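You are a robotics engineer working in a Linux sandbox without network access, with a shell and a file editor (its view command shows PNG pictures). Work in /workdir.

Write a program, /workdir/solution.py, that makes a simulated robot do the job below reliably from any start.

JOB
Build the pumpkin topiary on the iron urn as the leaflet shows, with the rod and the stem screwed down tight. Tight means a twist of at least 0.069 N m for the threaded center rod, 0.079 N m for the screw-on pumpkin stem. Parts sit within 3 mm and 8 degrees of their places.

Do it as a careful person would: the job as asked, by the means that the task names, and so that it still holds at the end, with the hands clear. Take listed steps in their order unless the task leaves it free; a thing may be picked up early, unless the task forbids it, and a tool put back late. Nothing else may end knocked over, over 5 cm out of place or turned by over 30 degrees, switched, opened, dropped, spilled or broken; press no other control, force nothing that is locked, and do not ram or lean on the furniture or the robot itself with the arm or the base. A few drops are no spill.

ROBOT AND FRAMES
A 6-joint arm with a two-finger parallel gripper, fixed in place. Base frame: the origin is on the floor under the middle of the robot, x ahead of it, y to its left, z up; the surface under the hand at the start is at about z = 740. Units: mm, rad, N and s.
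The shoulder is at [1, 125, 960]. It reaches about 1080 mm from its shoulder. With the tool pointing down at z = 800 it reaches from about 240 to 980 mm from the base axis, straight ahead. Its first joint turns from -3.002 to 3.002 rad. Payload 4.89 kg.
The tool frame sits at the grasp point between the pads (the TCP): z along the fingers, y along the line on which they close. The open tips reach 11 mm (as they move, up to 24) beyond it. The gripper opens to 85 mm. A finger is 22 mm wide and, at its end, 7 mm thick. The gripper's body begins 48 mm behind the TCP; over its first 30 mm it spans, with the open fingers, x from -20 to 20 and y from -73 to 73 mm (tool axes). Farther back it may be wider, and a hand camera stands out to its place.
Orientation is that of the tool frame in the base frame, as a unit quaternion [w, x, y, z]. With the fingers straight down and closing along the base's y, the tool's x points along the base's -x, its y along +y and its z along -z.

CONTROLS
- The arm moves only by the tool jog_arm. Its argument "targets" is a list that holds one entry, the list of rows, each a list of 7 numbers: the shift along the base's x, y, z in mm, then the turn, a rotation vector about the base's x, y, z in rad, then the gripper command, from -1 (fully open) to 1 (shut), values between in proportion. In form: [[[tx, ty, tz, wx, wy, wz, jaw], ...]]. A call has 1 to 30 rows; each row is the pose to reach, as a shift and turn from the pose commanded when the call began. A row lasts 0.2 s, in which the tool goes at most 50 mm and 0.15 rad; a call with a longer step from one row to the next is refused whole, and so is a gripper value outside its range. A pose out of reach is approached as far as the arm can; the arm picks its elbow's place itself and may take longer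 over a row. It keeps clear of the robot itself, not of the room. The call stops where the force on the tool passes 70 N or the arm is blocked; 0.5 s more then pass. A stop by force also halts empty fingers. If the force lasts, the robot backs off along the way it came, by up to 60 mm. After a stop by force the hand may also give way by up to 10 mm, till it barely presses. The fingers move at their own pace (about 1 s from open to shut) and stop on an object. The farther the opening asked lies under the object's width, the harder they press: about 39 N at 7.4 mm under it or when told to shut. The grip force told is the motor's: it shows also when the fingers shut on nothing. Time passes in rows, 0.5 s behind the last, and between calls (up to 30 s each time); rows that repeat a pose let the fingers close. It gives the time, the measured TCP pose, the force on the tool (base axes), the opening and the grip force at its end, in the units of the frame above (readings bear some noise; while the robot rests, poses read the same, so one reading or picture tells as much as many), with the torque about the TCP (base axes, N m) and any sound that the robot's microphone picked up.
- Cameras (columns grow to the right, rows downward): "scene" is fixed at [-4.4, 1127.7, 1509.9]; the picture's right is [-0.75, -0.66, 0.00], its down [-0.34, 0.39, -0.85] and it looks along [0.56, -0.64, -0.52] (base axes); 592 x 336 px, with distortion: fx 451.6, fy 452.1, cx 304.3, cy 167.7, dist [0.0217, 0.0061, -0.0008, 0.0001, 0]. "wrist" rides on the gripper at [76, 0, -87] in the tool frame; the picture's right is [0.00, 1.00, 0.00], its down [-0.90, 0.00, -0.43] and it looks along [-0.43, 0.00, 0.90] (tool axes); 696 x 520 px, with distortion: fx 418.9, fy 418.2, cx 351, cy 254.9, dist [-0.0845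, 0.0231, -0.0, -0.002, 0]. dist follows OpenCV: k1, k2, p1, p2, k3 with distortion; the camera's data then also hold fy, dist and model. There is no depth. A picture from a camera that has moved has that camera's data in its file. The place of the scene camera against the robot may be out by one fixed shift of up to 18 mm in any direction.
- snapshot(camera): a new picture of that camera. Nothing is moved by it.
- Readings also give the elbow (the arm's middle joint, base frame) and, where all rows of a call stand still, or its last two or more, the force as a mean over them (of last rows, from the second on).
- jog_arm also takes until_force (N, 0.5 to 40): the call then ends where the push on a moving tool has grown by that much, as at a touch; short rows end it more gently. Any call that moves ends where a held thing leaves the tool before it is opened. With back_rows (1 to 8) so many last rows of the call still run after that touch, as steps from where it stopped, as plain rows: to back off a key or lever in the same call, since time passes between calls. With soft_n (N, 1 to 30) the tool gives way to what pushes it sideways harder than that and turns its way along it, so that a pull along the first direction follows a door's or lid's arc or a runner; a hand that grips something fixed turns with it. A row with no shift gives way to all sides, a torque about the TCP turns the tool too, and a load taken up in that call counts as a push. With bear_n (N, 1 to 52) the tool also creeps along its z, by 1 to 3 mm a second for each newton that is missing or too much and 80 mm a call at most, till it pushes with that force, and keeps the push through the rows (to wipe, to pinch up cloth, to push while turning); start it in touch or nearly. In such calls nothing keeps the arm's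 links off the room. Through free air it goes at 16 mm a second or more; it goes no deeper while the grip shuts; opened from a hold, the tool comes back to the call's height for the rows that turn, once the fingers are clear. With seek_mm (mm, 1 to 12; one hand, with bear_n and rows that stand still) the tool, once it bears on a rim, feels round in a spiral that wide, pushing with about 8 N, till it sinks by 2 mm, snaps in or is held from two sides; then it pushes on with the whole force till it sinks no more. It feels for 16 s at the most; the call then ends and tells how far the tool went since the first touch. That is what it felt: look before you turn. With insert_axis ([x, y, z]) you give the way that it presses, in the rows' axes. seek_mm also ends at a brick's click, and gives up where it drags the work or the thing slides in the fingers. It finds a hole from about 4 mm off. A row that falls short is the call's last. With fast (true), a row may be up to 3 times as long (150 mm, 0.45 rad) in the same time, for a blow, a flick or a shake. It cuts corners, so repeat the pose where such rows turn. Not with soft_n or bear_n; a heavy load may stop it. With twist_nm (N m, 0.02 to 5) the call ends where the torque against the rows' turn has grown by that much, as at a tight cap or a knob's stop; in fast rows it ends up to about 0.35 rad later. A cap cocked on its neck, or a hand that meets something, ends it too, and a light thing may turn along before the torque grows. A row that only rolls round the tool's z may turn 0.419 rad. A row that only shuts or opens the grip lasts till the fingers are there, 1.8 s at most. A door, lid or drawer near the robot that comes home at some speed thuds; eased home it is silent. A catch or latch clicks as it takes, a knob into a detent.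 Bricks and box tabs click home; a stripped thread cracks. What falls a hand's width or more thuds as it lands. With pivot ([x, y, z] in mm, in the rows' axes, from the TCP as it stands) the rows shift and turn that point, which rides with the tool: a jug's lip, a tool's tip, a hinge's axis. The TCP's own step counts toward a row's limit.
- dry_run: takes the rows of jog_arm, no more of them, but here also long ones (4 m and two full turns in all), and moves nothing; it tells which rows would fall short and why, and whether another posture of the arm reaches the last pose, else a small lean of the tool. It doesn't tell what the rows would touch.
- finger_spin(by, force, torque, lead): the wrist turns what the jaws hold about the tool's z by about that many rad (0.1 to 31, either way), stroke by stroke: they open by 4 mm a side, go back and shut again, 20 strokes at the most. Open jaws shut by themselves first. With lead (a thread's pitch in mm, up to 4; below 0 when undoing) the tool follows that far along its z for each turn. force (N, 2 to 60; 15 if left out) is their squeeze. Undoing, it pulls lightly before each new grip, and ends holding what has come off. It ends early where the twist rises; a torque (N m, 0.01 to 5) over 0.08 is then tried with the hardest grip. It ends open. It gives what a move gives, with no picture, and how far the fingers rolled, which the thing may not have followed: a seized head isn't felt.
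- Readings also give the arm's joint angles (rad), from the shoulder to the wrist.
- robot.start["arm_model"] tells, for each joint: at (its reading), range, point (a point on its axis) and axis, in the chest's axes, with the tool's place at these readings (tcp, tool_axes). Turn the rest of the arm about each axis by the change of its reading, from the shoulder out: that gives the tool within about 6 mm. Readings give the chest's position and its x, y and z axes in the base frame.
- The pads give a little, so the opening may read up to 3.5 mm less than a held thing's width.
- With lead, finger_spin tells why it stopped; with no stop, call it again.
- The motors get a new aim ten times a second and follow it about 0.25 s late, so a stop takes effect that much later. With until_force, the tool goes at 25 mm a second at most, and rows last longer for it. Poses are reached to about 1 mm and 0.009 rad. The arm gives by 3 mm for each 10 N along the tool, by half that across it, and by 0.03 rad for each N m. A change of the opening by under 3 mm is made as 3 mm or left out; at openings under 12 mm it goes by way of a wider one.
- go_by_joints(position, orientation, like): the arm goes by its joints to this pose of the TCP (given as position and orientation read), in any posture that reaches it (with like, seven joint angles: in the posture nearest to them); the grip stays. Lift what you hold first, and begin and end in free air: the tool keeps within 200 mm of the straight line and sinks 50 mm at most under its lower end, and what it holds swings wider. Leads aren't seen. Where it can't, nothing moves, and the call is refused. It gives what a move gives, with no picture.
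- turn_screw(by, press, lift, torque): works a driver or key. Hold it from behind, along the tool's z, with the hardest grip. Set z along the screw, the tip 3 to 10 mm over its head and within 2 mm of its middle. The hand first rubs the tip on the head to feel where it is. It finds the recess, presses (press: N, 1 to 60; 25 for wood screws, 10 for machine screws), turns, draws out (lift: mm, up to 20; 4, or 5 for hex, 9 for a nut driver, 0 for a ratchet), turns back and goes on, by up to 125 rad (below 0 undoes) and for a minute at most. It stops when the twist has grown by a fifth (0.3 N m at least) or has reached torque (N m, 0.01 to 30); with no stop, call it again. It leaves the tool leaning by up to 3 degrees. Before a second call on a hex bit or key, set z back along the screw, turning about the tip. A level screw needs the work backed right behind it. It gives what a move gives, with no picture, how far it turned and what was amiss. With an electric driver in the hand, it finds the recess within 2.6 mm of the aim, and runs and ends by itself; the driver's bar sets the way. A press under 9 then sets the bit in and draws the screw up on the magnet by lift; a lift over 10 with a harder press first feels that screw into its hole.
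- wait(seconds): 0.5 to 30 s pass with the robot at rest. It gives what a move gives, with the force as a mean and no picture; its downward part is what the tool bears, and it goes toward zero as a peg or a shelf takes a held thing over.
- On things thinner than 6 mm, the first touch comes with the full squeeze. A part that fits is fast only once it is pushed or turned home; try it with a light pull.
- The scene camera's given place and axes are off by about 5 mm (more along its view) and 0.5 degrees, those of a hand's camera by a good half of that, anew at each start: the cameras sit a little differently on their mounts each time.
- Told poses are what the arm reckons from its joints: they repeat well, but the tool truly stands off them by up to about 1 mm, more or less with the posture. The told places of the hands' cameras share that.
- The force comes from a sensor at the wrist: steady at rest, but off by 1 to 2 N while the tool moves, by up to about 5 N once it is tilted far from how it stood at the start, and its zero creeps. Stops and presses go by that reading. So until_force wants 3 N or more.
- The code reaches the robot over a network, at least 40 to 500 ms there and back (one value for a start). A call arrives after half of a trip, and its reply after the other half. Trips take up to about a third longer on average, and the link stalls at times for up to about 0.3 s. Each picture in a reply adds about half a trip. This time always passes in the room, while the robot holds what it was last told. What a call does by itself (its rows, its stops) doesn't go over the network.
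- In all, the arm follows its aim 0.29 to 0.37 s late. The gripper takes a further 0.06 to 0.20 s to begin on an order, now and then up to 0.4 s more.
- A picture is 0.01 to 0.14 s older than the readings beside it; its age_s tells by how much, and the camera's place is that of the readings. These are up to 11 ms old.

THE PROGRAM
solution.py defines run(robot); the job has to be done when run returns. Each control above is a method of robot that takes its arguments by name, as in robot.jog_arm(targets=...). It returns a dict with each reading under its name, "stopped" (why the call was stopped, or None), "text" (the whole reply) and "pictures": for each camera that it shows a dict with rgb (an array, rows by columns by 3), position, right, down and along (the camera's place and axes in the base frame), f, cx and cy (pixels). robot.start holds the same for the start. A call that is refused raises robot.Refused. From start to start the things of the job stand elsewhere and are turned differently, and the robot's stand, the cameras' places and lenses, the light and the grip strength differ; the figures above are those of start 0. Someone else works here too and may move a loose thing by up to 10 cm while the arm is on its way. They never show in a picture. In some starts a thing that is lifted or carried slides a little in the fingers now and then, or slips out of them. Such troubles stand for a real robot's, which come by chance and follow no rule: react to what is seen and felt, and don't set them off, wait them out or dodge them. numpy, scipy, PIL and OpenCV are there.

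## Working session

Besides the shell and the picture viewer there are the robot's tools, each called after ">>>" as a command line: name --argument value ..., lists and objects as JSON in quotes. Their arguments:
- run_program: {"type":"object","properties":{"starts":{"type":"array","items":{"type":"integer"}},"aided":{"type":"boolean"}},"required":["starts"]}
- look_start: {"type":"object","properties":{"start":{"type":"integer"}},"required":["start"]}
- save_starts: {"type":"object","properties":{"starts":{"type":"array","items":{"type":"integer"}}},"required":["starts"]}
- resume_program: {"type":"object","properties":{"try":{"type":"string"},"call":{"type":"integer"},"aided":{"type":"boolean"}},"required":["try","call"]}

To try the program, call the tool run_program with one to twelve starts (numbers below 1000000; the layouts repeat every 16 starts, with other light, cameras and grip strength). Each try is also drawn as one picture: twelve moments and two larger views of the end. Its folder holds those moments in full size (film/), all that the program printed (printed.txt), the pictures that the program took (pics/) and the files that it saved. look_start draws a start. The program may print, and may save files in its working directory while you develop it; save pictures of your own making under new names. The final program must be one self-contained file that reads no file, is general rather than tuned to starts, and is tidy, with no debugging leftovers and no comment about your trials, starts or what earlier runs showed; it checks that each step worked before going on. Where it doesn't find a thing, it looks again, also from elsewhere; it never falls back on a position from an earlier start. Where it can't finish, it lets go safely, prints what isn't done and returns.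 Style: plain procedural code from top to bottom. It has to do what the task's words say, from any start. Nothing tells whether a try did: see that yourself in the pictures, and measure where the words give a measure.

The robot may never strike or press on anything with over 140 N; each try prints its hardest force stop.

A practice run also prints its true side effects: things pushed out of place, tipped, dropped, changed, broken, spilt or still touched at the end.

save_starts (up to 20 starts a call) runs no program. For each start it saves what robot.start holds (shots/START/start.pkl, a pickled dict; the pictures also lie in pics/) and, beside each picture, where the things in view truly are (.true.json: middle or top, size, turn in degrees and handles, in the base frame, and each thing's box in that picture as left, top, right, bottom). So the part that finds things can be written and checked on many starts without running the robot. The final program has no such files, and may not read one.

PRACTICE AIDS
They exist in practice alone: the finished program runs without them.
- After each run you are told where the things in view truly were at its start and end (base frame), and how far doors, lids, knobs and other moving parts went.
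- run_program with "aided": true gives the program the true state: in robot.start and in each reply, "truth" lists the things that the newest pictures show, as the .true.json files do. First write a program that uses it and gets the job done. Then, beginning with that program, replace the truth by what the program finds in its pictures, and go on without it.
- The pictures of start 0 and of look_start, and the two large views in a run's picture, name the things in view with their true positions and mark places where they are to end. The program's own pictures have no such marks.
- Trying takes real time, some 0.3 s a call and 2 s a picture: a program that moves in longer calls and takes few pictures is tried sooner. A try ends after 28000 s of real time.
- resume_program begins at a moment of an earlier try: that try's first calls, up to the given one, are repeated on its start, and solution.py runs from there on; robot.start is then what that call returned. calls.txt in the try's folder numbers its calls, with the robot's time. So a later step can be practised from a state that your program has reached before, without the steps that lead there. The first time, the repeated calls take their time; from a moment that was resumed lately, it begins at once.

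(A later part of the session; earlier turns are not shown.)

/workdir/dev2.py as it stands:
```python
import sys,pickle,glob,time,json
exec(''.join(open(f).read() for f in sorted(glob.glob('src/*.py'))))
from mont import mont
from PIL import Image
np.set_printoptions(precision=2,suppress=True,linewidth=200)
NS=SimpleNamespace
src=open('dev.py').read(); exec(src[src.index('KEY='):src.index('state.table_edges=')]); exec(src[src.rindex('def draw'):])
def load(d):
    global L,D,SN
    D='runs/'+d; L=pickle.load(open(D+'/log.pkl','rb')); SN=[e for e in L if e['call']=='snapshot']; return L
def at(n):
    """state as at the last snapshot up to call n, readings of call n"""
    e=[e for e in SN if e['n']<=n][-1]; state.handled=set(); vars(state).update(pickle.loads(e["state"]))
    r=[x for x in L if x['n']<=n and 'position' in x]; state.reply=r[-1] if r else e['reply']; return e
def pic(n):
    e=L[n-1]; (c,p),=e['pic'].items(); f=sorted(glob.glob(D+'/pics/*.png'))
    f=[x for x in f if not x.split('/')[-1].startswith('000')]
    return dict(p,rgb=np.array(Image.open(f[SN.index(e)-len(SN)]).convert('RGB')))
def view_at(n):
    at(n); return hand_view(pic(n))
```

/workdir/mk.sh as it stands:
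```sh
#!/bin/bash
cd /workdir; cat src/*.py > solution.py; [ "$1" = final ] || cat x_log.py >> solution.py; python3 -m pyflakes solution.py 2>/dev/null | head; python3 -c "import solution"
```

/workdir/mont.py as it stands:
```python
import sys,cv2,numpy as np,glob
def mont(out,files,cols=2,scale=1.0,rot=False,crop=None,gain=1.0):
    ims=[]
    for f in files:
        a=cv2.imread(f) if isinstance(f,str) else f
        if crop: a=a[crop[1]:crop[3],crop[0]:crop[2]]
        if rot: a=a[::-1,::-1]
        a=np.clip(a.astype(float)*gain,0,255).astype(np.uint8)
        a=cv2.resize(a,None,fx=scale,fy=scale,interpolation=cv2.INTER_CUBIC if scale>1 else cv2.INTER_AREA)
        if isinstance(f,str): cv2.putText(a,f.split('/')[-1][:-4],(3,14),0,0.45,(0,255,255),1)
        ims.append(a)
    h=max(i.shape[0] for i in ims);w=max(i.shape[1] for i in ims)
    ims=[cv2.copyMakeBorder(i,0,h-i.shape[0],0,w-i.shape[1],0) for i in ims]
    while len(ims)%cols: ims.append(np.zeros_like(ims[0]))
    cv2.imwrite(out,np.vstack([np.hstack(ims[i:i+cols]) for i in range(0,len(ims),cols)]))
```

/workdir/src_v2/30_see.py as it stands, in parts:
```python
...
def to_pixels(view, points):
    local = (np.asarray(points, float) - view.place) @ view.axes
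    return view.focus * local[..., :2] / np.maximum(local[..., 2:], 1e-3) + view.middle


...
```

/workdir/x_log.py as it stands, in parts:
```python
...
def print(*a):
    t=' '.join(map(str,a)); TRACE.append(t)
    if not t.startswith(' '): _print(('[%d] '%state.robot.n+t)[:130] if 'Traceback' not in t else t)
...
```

```bash
cd /workdir && ./mk.sh && cat x_drop2.py >> solution.py && echo "COUNTS=dict.fromkeys(PARTS,2)|{'rod':0}" >> solution.py && cat t_tr.py t_sum.py
```

```text
import sys,re,glob
for d in sorted(glob.glob('runs/%s_*'%sys.argv[1])):
    if len(sys.argv)>2 and d.split('start')[1] not in sys.argv[2:]: continue
    out=[]
    for l in open(d+'/trace.txt'):
        n=re.search(r'\[(\d+)\]',l); n=n and n.group(1)
        if 'DROP' in l: out.append('\n DROP '+l.split()[1]+' '+l.split('] ',1)[1].strip().replace('.0',''))
        elif 'sight_fallen_rod' in l or 'sight_again' in l:
            m=re.search(r"\(([\d.]+)\), '(?:err (\[.*\]) tilt)?",l)
            out.append(('F' if 'fallen' in l else 'a')+n+(':%.2f%s'%(float(m.group(1)),[round(float(x)) for x in (m.group(2) or '[]')[1:-1].split()]) if m else ':-').replace(' ',''))
        elif ' take (' in l: out.append('take' + ('+' if 'True' in l else '-')+re.search(r"'(h.*?)'",l).group(1).replace(' ',''))
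        elif 'put_down h' in l: out.append('put')
        elif 'pull_clear' in l: out.append('PULL')
        elif ' search (' in l: out.append('S'+n)
        elif l.startswith('setback') and 'reach' not in l: out.append('!!'+l[9:45].strip())
    print('==',d[5:],' '.join(out))
import sys,pickle,glob,re,numpy as np
Z={'orange':834,'green':860,'white':884,'red leaf':907,'blue':928,'stem':960,'threaded':882}
for d in sorted(glob.glob('runs/%s_*'%sys.argv[1]),key=lambda s:int(s.split('start')[1])):
    L=pickle.load(open(d+'/log.pkl','rb')); tr=open(d+'/trace.txt').read()
    T={}
    for e in L:
        for t in e.get('truth') or []: T[t['name']]=t
    u=[t for n,t in T.items() if 'urn' in n]
    s=''
    if u:
        u=u[0]
        for k,z in Z.items():
            t=[t for n,t in T.items() if k in n][0]; off=np.linalg.norm(np.subtract(t['centre'],[*u['centre'][:2],z]))
            if off>2.3 or t['tilt']>3: s+=' %s:off%.0f,tilt%d'%(k,off,t['tilt'])
    cr=[float(x) for x in re.findall(r'creep \(.*\(([-\d.e]+)\)\)',tr)]
    tu=re.findall(r"mount \('(?:rod|stem)', \(([\d.]+)",tr)
    print(d[5:],'t%.0f'%max(e.get('t',0) for e in L),'touch',tr.count('TOUCH'),'turned',['%.1f'%float(x) for x in tu],'creep',' '.join('%.2f'%c for c in cr if c>0.04),'| free',sum(c<=0.04 for c in cr),'putdown',tr.count('put_down h'),s)
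```

>>> run_program --starts '[69,70,71,72,73,74,75,76]' --aided true

```text
start 69: the program ran to its end; ended at 935 s after 435 calls; force stops 0; side effects: topiary stem is still touched; topiary medium was dropped, not set down; topiary large was dropped, not set down; picture: runs/035_start69/film.png
truly, at the start (base frame, mm): cast iron urn middle [823.0, 343.0, 780.0], turned 171.0 degrees; large orange stacking pumpkin middle [714.0, 529.0, 762.0], turned -99.0 degrees; green leaf collar middle [701.0, 362.0, 744.0], turned -170.0 degrees; medium white stacking pumpkin middle [711.0, 65.0, 759.0], turned -41.0 degrees; red leaf collar middle [638.0, 199.0, 744.0], turned -96.0 degrees; small blue stacking pumpkin middle [728.0, 270.0, 756.0], turned -98.0 degrees; threaded center rod middle [868.0, 174.0, 815.0], turned -91.0 degrees; screw-on pumpkin stem middle [942.0, 240.0, 750.0], turned -77.0 degrees
truly, at the end (base frame, mm): cast iron urn middle [823.0, 343.0, 780.0], turned 170.0 degrees; large orange stacking pumpkin middle [822.0, 343.0, 834.0], turned 102.0 degrees; green leaf collar middle [823.0, 343.0, 860.0], turned -164.0 degrees; medium white stacking pumpkin middle [822.0, 343.0, 884.0], turned 32.0 degrees; red leaf collar middle [823.0, 342.0, 907.0], turned 82.0 degrees; small blue stacking pumpkin middle [822.0, 343.0, 928.0], turned 0.0 degrees; threaded center rod middle [823.0, 343.0, 888.0], turned -128.0 degrees; screw-on pumpkin stem middle [926.0, 99.0, 810.0], turned 171.0 degrees; rod holder middle [868.0, 174.0, 757.0], turned -91.0 degrees; topiary leaflet middle [1085.0, 335.0, 873.0], turned -91.0 degrees
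[420] setback: the stem did not come up
[435] END True

start 70: the program ran to its end; ended at 916 s after 490 calls; force stops 0; side effects: topiary stem is still touched; picture: runs/035_start70/film.png
truly, at the start (base frame, mm): cast iron urn middle [731.0, 350.0, 780.0], turned -70.0 degrees; large orange stacking pumpkin middle [838.0, 493.0, 762.0], turned -175.0 degrees; green leaf collar middle [802.0, -8.0, 744.0], turned 21.0 degrees; medium white stacking pumpkin middle [617.0, 219.0, 759.0], turned 131.0 degrees; red leaf collar middle [743.0, 499.0, 744.0], turned -34.0 degrees; small blue stacking pumpkin middle [653.0, 472.0, 756.0], turned 163.0 degrees; threaded center rod middle [713.0, 92.0, 815.0], turned -111.0 degrees; screw-on pumpkin stem middle [853.0, 320.0, 750.0], turned 21.0 degrees
truly, at the end (base frame, mm): cast iron urn middle [731.0, 350.0, 780.0], turned -70.0 degrees; medium white stacking pumpkin middle [731.0, 351.0, 884.0], turned 168.0 degrees; red leaf collar middle [730.0, 350.0, 907.0], turned -111.0 degrees; small blue stacking pumpkin middle [730.0, 351.0, 928.0], turned -153.0 degrees; threaded center rod middle [731.0, 350.0, 888.0], turned -144.0 degrees; screw-on pumpkin stem middle [775.0, 226.0, 810.0], turned 87.0 degrees; rod holder middle [713.0, 92.0, 757.0], turned -111.0 degrees; topiary leaflet middle [995.0, 268.0, 873.0], turned -90.0 degrees
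[86] setback: the orange pumpkin did not come up
[490] END True

start 71: the program ran to its end; ended at 391 s after 230 calls; force stops 0; side effects: none; picture: runs/035_start71/film.png
truly, at the start (base frame, mm): cast iron urn middle [647.0, 196.0, 780.0], turned -159.0 degrees; large orange stacking pumpkin middle [811.0, 337.0, 762.0], turned -76.0 degrees; green leaf collar middle [640.0, 379.0, 744.0], turned 10.0 degrees; medium white stacking pumpkin middle [819.0, 573.0, 759.0], turned -123.0 degrees; red leaf collar middle [866.0, 433.0, 744.0], turned -138.0 degrees; small blue stacking pumpkin middle [710.0, 596.0, 756.0], turned 115.0 degrees; threaded center rod middle [803.0, 190.0, 815.0], turned -83.0 degrees; screw-on pumpkin stem middle [897.0, 349.0, 750.0], turned 22.0 degrees
truly, at the end (base frame, mm): cast iron urn middle [647.0, 196.0, 780.0], turned -159.0 degrees; large orange stacking pumpkin middle [648.0, 196.0, 834.0], turned 76.0 degrees; green leaf collar middle [648.0, 197.0, 860.0], turned 91.0 degrees; medium white stacking pumpkin middle [916.0, 712.0, 766.0], turned 166.0 degrees; red leaf collar middle [866.0, 433.0, 744.0], turned -138.0 degrees; small blue stacking pumpkin middle [710.0, 596.0, 756.0], turned 115.0 degrees; threaded center rod middle [647.0, 196.0, 888.0], turned -136.0 degrees; screw-on pumpkin stem middle [978.0, 315.0, 750.0], turned 1.0 degrees; topiary leaflet middle [1103.0, 307.0, 873.0], turned -87.0 degrees
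[86] setback: the orange pumpkin did not come up
[215] setback: the white pumpkin is out of reach
[221] setback: the white pumpkin is out of reach
[227] setback: the white pumpkin is out of reach
[230] LOST white

start 72: the program ran to its end; ended at 965 s after 550 calls; force stops 0; side effects: none; picture: runs/035_start72/film.png
truly, at the start (base frame, mm): cast iron urn middle [541.0, 303.0, 780.0], turned -65.0 degrees; large orange stacking pumpkin middle [857.0, 665.0, 762.0], turned 163.0 degrees; green leaf collar middle [491.0, 181.0, 744.0], turned 110.0 degrees; medium white stacking pumpkin middle [706.0, 130.0, 759.0], turned -18.0 degrees; red leaf collar middle [748.0, 607.0, 744.0], turned 128.0 degrees; small blue stacking pumpkin middle [566.0, 428.0, 756.0], turned 65.0 degrees; threaded center rod middle [800.0, 388.0, 815.0], turned -101.0 degrees; screw-on pumpkin stem middle [800.0, 238.0, 750.0], turned 94.0 degrees
truly, at the end (base frame, mm): cast iron urn middle [541.0, 303.0, 780.0], turned -65.0 degrees; large orange stacking pumpkin middle [542.0, 303.0, 834.0], turned 135.0 degrees; green leaf collar middle [541.0, 302.0, 860.0], turned 50.0 degrees; medium white stacking pumpkin middle [542.0, 302.0, 884.0], turned 59.0 degrees; red leaf collar middle [730.0, 613.0, 766.0], turned -148.0 degrees; small blue stacking pumpkin middle [566.0, 428.0, 756.0], turned 65.0 degrees; threaded center rod middle [541.0, 303.0, 888.0], turned -155.0 degrees; screw-on pumpkin stem middle [800.0, 238.0, 750.0], turned 94.0 degrees
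[258] setback: the white pumpkin could not be taken
[349] setback: the red collar did not come up
[426] setback: not found: red collar
[485] setback: not found: red collar
[547] setback: not found: red collar
[550] LOST red

start 73: the program ran to its end; ended at 740 s after 415 calls; force stops 0; side effects: none; picture: runs/035_start73/film.png
truly, at the start (base frame, mm): cast iron urn middle [755.0, 549.0, 780.0], turned 85.0 degrees; large orange stacking pumpkin middle [866.0, 630.0, 762.0], turned 122.0 degrees; green leaf collar middle [734.0, 342.0, 744.0], turned -99.0 degrees; medium white stacking pumpkin middle [906.0, 399.0, 759.0], turned -149.0 degrees; red leaf collar middle [615.0, 614.0, 744.0], turned -62.0 degrees; small blue stacking pumpkin middle [561.0, 469.0, 756.0], turned 22.0 degrees; threaded center rod middle [869.0, 283.0, 815.0], turned -65.0 degrees; screw-on pumpkin stem middle [618.0, 348.0, 750.0], turned -154.0 degrees
truly, at the end (base frame, mm): cast iron urn middle [755.0, 548.0, 780.0], turned 85.0 degrees; large orange stacking pumpkin middle [755.0, 548.0, 834.0], turned 62.0 degrees; green leaf collar middle [755.0, 548.0, 860.0], turned -160.0 degrees; medium white stacking pumpkin middle [957.0, 429.0, 766.0], turned 14.0 degrees; red leaf collar middle [615.0, 614.0, 744.0], turned -62.0 degrees; small blue stacking pumpkin middle [561.0, 469.0, 756.0], turned 22.0 degrees; threaded center rod middle [755.0, 548.0, 888.0], turned -7.0 degrees; screw-on pumpkin stem middle [618.0, 348.0, 750.0], turned -154.0 degrees; rod holder middle [869.0, 283.0, 757.0], turned -65.0 degrees
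[292] setback: not found: white pumpkin
[355] setback: not found: white pumpkin
[412] setback: not found: white pumpkin
[415] LOST white

start 74: the program ran to its end; ended at 408 s after 253 calls; force stops 0; side effects: topiary large broken; picture: runs/035_start74/film.png
truly, at the start (base frame, mm): cast iron urn middle [717.0, 517.0, 780.0], turned -103.0 degrees; large orange stacking pumpkin middle [744.0, 649.0, 762.0], turned 81.0 degrees; green leaf collar middle [524.0, 296.0, 744.0], turned -51.0 degrees; medium white stacking pumpkin middle [713.0, 71.0, 759.0], turned -20.0 degrees; red leaf collar middle [582.0, 409.0, 744.0], turned 109.0 degrees; small blue stacking pumpkin middle [818.0, 359.0, 756.0], turned 42.0 degrees; threaded center rod middle [701.0, 247.0, 815.0], turned -122.0 degrees; screw-on pumpkin stem middle [495.0, 197.0, 750.0], turned 108.0 degrees; rod holder middle [701.0, 247.0, 757.0], turned -122.0 degrees
truly, at the end (base frame, mm): cast iron urn middle [717.0, 517.0, 780.0], turned -103.0 degrees; green leaf collar middle [524.0, 296.0, 744.0], turned -51.0 degrees; red leaf collar middle [582.0, 409.0, 744.0], turned 109.0 degrees; small blue stacking pumpkin middle [818.0, 359.0, 756.0], turned 42.0 degrees; threaded center rod middle [717.0, 517.0, 888.0], turned -174.0 degrees; screw-on pumpkin stem middle [495.0, 197.0, 750.0], turned 108.0 degrees
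[132] setback: not found: orange pumpkin
[190] setback: not found: orange pumpkin
[250] setback: not found: orange pumpkin
[253] LOST orange

start 75: the program ran to its end; ended at 951 s after 481 calls; force stops 0; side effects: topiary stem is still touched; picture: runs/035_start75/film.png
truly, at the start (base frame, mm): cast iron urn middle [728.0, 362.0, 780.0], turned -124.0 degrees; large orange stacking pumpkin middle [627.0, 582.0, 762.0], turned -127.0 degrees; green leaf collar middle [701.0, -80.0, 744.0], turned -138.0 degrees; medium white stacking pumpkin middle [688.0, 209.0, 759.0], turned 29.0 degrees; red leaf collar middle [676.0, 490.0, 744.0], turned 6.0 degrees; small blue stacking pumpkin middle [845.0, 432.0, 756.0], turned -120.0 degrees; threaded center rod middle [803.0, 156.0, 815.0], turned -123.0 degrees; screw-on pumpkin stem middle [868.0, 264.0, 750.0], turned 146.0 degrees; rod holder middle [803.0, 156.0, 757.0], turned -123.0 degrees
truly, at the end (base frame, mm): cast iron urn middle [728.0, 362.0, 780.0], turned -124.0 degrees; large orange stacking pumpkin middle [728.0, 362.0, 834.0], turned 172.0 degrees; green leaf collar middle [728.0, 363.0, 860.0], turned -31.0 degrees; medium white stacking pumpkin middle [729.0, 362.0, 884.0], turned 32.0 degrees; red leaf collar middle [729.0, 362.0, 907.0], turned -76.0 degrees; small blue stacking pumpkin middle [728.0, 362.0, 928.0], turned 142.0 degrees; threaded center rod middle [728.0, 362.0, 888.0], turned 175.0 degrees; screw-on pumpkin stem middle [810.0, 256.0, 815.0], turned -135.0 degrees; rod holder middle [809.0, 151.0, 757.0], turned -122.0 degrees; topiary leaflet middle [1067.0, 394.0, 873.0], turned -95.0 degrees
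[151] setback: the green collar is not between the pads
[481] END True

start 76: the program ran to its end; ended at 910 s after 447 calls; force stops 0; side effects: topiary stem is still touched; topiary large was dropped, not set down; topiary medium was dropped, not set down; picture: runs/035_start76/film.png
truly, at the start (base frame, mm): cast iron urn middle [404.0, -724.0, 780.0], turned -73.0 degrees; large orange stacking pumpkin middle [697.0, -721.0, 762.0], turned 175.0 degrees; green leaf collar middle [294.0, -498.0, 744.0], turned 95.0 degrees; medium white stacking pumpkin middle [85.0, -828.0, 759.0], turned -103.0 degrees; red leaf collar middle [502.0, -601.0, 744.0], turned -44.0 degrees; small blue stacking pumpkin middle [531.0, -813.0, 756.0], turned 150.0 degrees; threaded center rod middle [214.0, -758.0, 815.0], turned -151.0 degrees; screw-on pumpkin stem middle [387.0, -606.0, 750.0], turned 165.0 degrees; rod holder middle [214.0, -758.0, 757.0], turned -151.0 degrees
truly, at the end (base frame, mm): cast iron urn middle [404.0, -724.0, 780.0], turned -73.0 degrees; large orange stacking pumpkin middle [404.0, -724.0, 834.0], turned 168.0 degrees; green leaf collar middle [404.0, -725.0, 860.0], turned -90.0 degrees; medium white stacking pumpkin middle [403.0, -725.0, 884.0], turned -174.0 degrees; red leaf collar middle [403.0, -724.0, 907.0], turned -127.0 degrees; small blue stacking pumpkin middle [404.0, -724.0, 928.0], turned 45.0 degrees; threaded center rod middle [404.0, -724.0, 888.0], turned 163.0 degrees; screw-on pumpkin stem middle [438.0, -545.0, 816.0], turned 51.0 degrees; rod holder middle [214.0, -758.0, 757.0], turned -151.0 degrees
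[447] END True
```

```bash
cd /workdir && python3 t_tr.py 035 71 72 73 74
```

```text
== 035_start71 S6 a23:0.96[0,1,0] take-h-150t0 a26:0.93[0,1,0] take+h-150t0 a46:0.96[0,-1,0] take+h-45t57 
 DROP orange ([797, 431, 762], 180, 'from urn 278') S62 a65:0.95[-1,1,0] put PULL a82:0.96[-1,0,0] !!the orange pumpkin did not come up S94 a97:0.97[-1,0,0] take+h150t57 
 DROP orange ([870, 364, 762], 0, 'from urn 278') S114 a117:0.95[0,0,0] take+h110t57 a136:1.00[-1,0,0] take+h-170t41 
 DROP green ([673, 346, 744], 0, 'from urn 152') S153 a156:1.00[0,0,0] take+h155t41 
 DROP green ([688, 333, 744], 0, 'from urn 142') S173 a176:1.00[-1,0,0] take+h160t41 a195:0.99[0,0,0] take+h-20t35 
 DROP white ([916, 712, 766], 119, 'from urn 582') S212 a215:0.77[0,0,-1] PULL a221:0.77[0,0,-1] PULL a227:0.76[0,0,-1] PULL
== 035_start72 S20 a37:0.96[0,0,0] take-h-140t0 a40:0.99[-1,0,0] take+h-140t0 a60:0.94[0,0,0] take-h75t57 a63:0.96[0,0,0] take+h75t57 
 DROP orange ([887, 580, 762], 180, 'from urn 443') S81 a84:0.96[0,0,0] take+h50t57 
 DROP orange ([858, 482, 762], 0, 'from urn 364') S102 a105:0.99[0,-1,0] take+h50t10 put a119:0.95[0,-1,0] take+h-75t57 a138:1.00[0,0,0] take-h145t41 a141:1.00[0,0,0] take+h145t41 
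 DROP green ([566, 175, 744], 0, 'from urn 129') S160 a163:1.00[-1,-1,0] take+h120t41 
 DROP green ([546, 182, 744], 0, 'from urn 120') S180 a183:1.00[0,0,0] take+h125t41 a201:0.97[0,0,0] take-h105t41 a204:0.97[0,0,0] take+h105t41 
 DROP white ([641, 254, 766], 61, 'from urn 111') S221 S228 a228:- take-h-64t-42 S235 a235:- take-h-52t-42 S242 a242:- take-h-52t-42 a245:0.78[1,-1,-1] take-h73t28 a248:0.63[0,0,-1] take-h119t-10 a252:- take-h-45t0 a255:- take-h-31t0 a258:- take-h-17t0 !!the white pumpkin could not be taken a264:- take+h-3t10 put a278:1.00[1,0,0] take-h100t41 a282:0.89[0,0,0] take+h44t-35 
 DROP white ([551, 81, 759], 180, 'from urn 221') S301 a304:0.93[0,0,0] take+h-150t41 a322:1.00[0,0,0] take-h105t41 a325:1.00[0,1,0] take+h105t41 
 DROP red ([742, 598, 744], 0, 'from urn 357') S342 a345:1.00[0,0,0] !!the red collar did not come up S358 a361:1.00[0,0,0] take+h105t41 
 DROP red ([730, 613, 766], 90, 'from urn 363') !!not found: red collar !!not found: red collar !!not found: red collar
== 035_start73 S6 a23:1.00[0,-1,0] take+h-105t10 a47:0.93[0,0,0] take+h70t35 put a61:0.96[-1,0,0] take+h145t57 
 DROP orange ([873, 439, 762], 0, 'from urn 162') S80 a83:0.94[-1,-1,0] put PULL a102:0.95[0,0,0] take+h145t57 
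 DROP orange ([944, 474, 762], 0, 'from urn 204') S121 a125:1.00[1,1,0] take+h-160t-28 put a139:0.95[0,0,0] take+h145t57 a160:1.00[0,0,0] take+h95t41 
 DROP green ([709, 440, 744], 0, 'from urn 117') S179 a182:1.00[0,0,0] take+h110t41 
 DROP green ([731, 343, 744], 0, 'from urn 206') S199 a202:1.00[-1,0,0] take+h125t41 a222:0.98[0,0,0] take-h-25t41 a225:0.99[0,0,0] take+h-35t35 
 DROP white ([957, 429, 766], 138, 'from urn 235') !!not found: white pumpkin !!not found: white pumpkin !!not found: white pumpkin
== 035_start74 S6 a23:0.93[0,1,0] take+h-140t0 a43:0.97[1,1,0] take+h-10t57 
 DROP orange ([613, 779, 762], 0, 'from urn 281') S60 a65:0.98[-1,1,0] take+h95t57 
 DROP orange None !!not found: orange pumpkin !!not found: orange pumpkin !!not found: orange pumpkin
```

```bash
cd /workdir && cat > /tmp/a.py <<'E'
exec(open('dev2.py').read())
rows=[]
for d,key,lo,hi in (('035_start71','white',205,228),('035_start72','white',218,266),('035_start72','red leaf',372,430),('035_start73','white',232,292)):
    load(d); ims=[]
    for e in SN:
        if lo<=e['n']<=hi and 'wrist' in e['pic']:
            t=[t for t in e['truth'] or [] if key in t['name']]
            if not t: continue
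            v=view_at(e['n']); c=to_pixels(v,t[0]['centre']).astype(int)
            if not(0<c[0]<696 and 0<c[1]<520): continue
            im=np.pad(v.rgb,((200,200),(200,200),(0,0)))[c[1]+200-100:c[1]+200+100,c[0]+200-100:c[0]+200+100].astype(np.uint8).copy()
            cv2.putText(im,str(e['n']),(3,14),0,0.5,(255,255,0)); ims.append(im)
    ims=(ims+[np.zeros((200,200,3),np.uint8)]*7)[:7]; rows.append(np.hstack(ims))
Image.fromarray(np.vstack(rows)).save('v/a.png')
E
python3 /tmp/a.py
```

```text
(no output)
```

View /workdir/v/a.png

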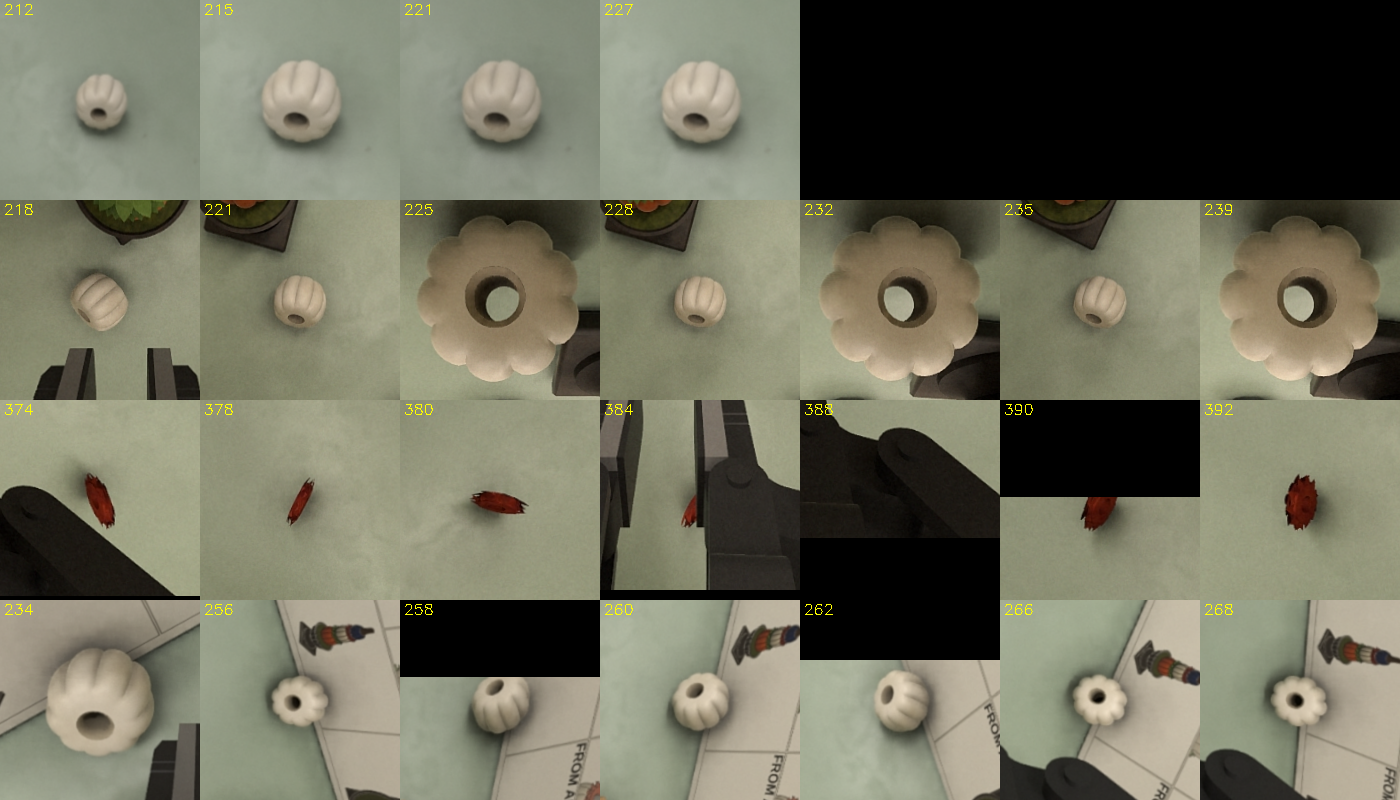

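```bash
cd /workdir && cat > /tmp/a.py <<'E'
import pickle,glob,collections,numpy as np
C=collections.defaultdict(list)
for f in sorted(glob.glob('runs/*/log.pkl')):
    try: L=pickle.load(open(f,'rb'))
    except Exception: continue
    seen=set(); prev={}
    for e in L:
        if e['call']!='snapshot': continue
        for t in e.get('truth') or []:
            n=t['name']
            if 'urn' in n or 'holder' in n or 'leaflet' in n or 'threaded' in n: continue
            k=(n,tuple(t['centre']),t['tilt'])
            if t['centre'][2]<775 and t['tilt']>3 and k not in seen and t['tilt']<177:
                seen.add(k); C[n.split()[1] if 'pumpkin' in n else n.split()[0]].append((int(t['tilt']),int(t['centre'][2]-740),f.split('/')[1],e['n']))
for n,v in C.items():
    if n=='pumpkin': print(n,collections.Counter((a,b) for a,b,_,_ in v)); continue
    print(n,sorted(v))
E
python3 /tmp/a.py; cat t5.py | head -30; python3 t5.py 2>&1 | tail -30
```

```text
import pickle,glob
for d in sorted(glob.glob('runs/0*')):
    try: L=pickle.load(open(d+'/log.pkl','rb'))
    except: continue
    if not isinstance(L,list) or not L or not isinstance(L[0],dict): continue
    t0=None; prev=85
    for e in L:
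        if 'opening' not in e: continue
        if e['finger_force']>15 and e['opening']>8 and prev>e['opening']+5: t0=e['t']; w=e['opening']; p0=e['position']
        if 'left the tool' in (e.get('stopped') or '') or (t0 and e['opening']<3 and prev>8 and e['t']-t0<40 and abs(prev-w)<4):
            print(d[5:],e['n'],'w',w,'dt %.1f'%(e['t']-t0),p0,e['position'],(e.get('stopped') or '')[:30])
        prev=e['opening']
019_start3 215 w 16.7 dt 2.8 [549.3, 162.1, 766.6] [551.8, 197.2, 846.8] stopped in row 3: the held thi
019_start6 289 w 16.8 dt 2.8 [817.1, 206.3, 766.8] [816.7, 211.1, 847.5] stopped in row 3: the held thi
021_start10 119 w 57.2 dt 2.3 [739.6, 651.7, 765.7] [739.8, 651.3, 825.7] stopped in row 4: the held thi
021_start11 148 w 49.2 dt 1.6 [685.4, 204.7, 765.0] [685.2, 205.1, 825.0] stopped in row 4: the held thi
021_start11 236 w 16.8 dt 4.9 [852.0, 257.2, 767.2] [679.2, 264.4, 875.8] stopped in row 13: the held th
021_start7 27 w 11.9 dt 1.2 [803.5, 190.5, 859.7] [803.0, 190.4, 919.9] stopped in row 4: the held thi
027_start10 32 w 57.6 dt 2.0 [574.8, 568.8, 765.2] [574.8, 569.0, 825.8] stopped in row 4: the held thi
029_start17 149 w 49.2 dt 1.3 [804.6, 269.9, 765.3] [804.5, 269.9, 825.1] stopped in row 4: the held thi
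031_start43 155 w 57.3 dt 3.8 [696.9, -81.9, 764.0] [717.2, 85.7, 907.5] stopped in row 8: the held thi
032_start53 120 w 11.7 dt 1.9 [939.0, 341.7, 767.7] [948.6, 340.7, 777.1] stopped in row 6: the force on
032_start53 121 w 11.7 dt 3.1 [939.0, 341.7, 767.7] [948.8, 340.4, 824.5] stopped in row 3: the held thi
032_start53 186 w 12.1 dt 3.7 [969.1, 254.8, 768.6] [968.2, 269.0, 836.9] stopped in row 4: the held thi
033_start55 300 w 12.0 dt 8.4 [639.6, 1.9, 766.1] [820.7, 12.1, 831.0] stopped in row 11: the held th
033_start58 50 w 11.5 dt 1.3 [639.4, 152.0, 766.0] [638.8, 152.0, 826.0] stopped in row 4: the held thi
033_start58 453 w 12.0 dt 8.6 [825.1, 447.1, 766.7] [526.2, 612.0, 808.1] stopped in row 4: the held thi
034_start63 343 w 11.5 dt 6.2 [724.1, 168.3, 777.2] [625.0, 84.8, 817.1] stopped in row 7: the held thi
034_start63 542 w 12.0 dt 7.1 [681.1, 172.9, 768.8] [641.1, 99.4, 828.8] stopped in row 11: the held th
034_start64 338 w 12.0 dt 6.0 [637.5, 260.4, 765.3] [531.6, 133.1, 825.0] stopped in row 9: the held thi
034_start64 369 w 12.0 dt 1.4 [520.0, 167.5, 767.3] [520.3, 167.5, 827.3] stopped in row 4: the held thi
034_start67 101 w 11.9 dt 2.6 [569.0, 343.9, 766.4] [577.5, 333.7, 775.4] stopped in row 7: the held thi
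034_start67 102 w 11.9 dt 3.6 [569.0, 343.9, 766.4] [577.6, 333.8, 815.4] stopped in row 3: the held thi
035_start69 69 w 57.7 dt 4.4 [646.1, 215.3, 765.2] [705.3, 358.5, 818.4] stopped in row 7: the held thi
035_start69 420 w 17.6 dt 1.7 [928.4, 101.1, 767.3] [928.9, 100.8, 827.5] stopped in row 4: the held thi
035_start70 86 w 56.7 dt 1.7 [625.2, 620.6, 765.2] [624.7, 619.9, 825.1] stopped in row 4: the held thi
035_start70 160 w 57.5 dt 4.2 [761.9, 215.2, 764.6] [805.5, 16.2, 828.6] stopped in row 9: the held thi
035_start71 86 w 57.1 dt 1.6 [718.8, 441.3, 765.4] [718.5, 441.0, 825.9] stopped in row 4: the held thi
035_start72 349 w 51.9 dt 1.5 [743.2, 593.3, 764.8] [743.0, 593.3, 824.8] stopped in row 4: the held thi
035_start75 72 w 57.2 dt 4.2 [482.6, 622.7, 765.8] [625.1, 578.9, 835.0] stopped in row 7: the held thiTraceback (most recent call last):
  File "/tmp/a.py", line 8, in <module>
    if e['call']!='snapshot': continue
       ~^^^^^^^^
TypeError: tuple indices must be integers or slices, not str
```

```bash
cd /workdir && sed -i 's/^    seen=set(); prev={}/    if not isinstance(L,list) or not L or not isinstance(L[0],dict) or "call" not in L[0]: continue\n    seen=set()/' /tmp/a.py && python3 /tmp/a.py
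```

```text
pumpkin Counter({(98, 10): 120})
orange [(61, 30, '030_start33', 136), (61, 30, '030_start33', 157), (90, 28, '035_start69', 100), (90, 29, '031_start42', 140), (90, 29, '035_start69', 73), (95, -60742, '035_start74', 115), (111, -60748, '030_start36', 152), (160, 26, '021_start10', 124), (160, 26, '027_start10', 3)]
white [(61, 26, '035_start72', 213), (90, 25, '026_start21', 104), (90, 25, '028_start21', 2), (90, 25, '029_start17', 154), (90, 25, '030_start35', 209), (90, 25, '030_start35', 231), (90, 25, '030_start40', 197), (90, 25, '035_start69', 221), (90, 25, '035_start72', 278), (119, 26, '035_start71', 203), (138, 26, '035_start73', 234)]
blue [(90, 21, '030_start33', 309), (90, 21, '035_start75', 346), (90, 21, '035_start75', 368), (90, 21, '035_start76', 316), (90, 21, '035_start76', 346), (119, 22, '031_start46', 272), (119, 22, '031_start46', 296)]
red [(90, 26, '035_start72', 369)]
```

```bash
cd /workdir && cat > /tmp/b.py <<'E'
exec(open('dev2.py').read())
rows=[]
for items in ((('035_start72','orange',84),('035_start72','white',304),('035_start71','orange',65)),(('035_start72','orange',63),('035_start72','white',204),('035_start71','orange',46))):
    ims=[]
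    for d,key,n in items:
        load(d); e=L[n-1]; t=[t for t in e['truth'] if key in t['name']][0]
        v=view_at(n); c=to_pixels(v,t['centre']).astype(int)
        im=np.pad(v.rgb,((200,200),(200,200),(0,0)))[c[1]+200-100:c[1]+200+100,c[0]+200-100:c[0]+200+100].astype(np.uint8)
        im=cv2.resize(im,None,fx=2,fy=2,interpolation=cv2.INTER_CUBIC); cv2.putText(im,'%d tilt %d'%(n,t['tilt']),(3,14),0,0.5,(255,255,0)); ims.append(im)
    rows.append(np.hstack(ims))
Image.fromarray(np.vstack(rows)).save('v/a.png')
E
python3 /tmp/b.py
```

```text
(no output)
```

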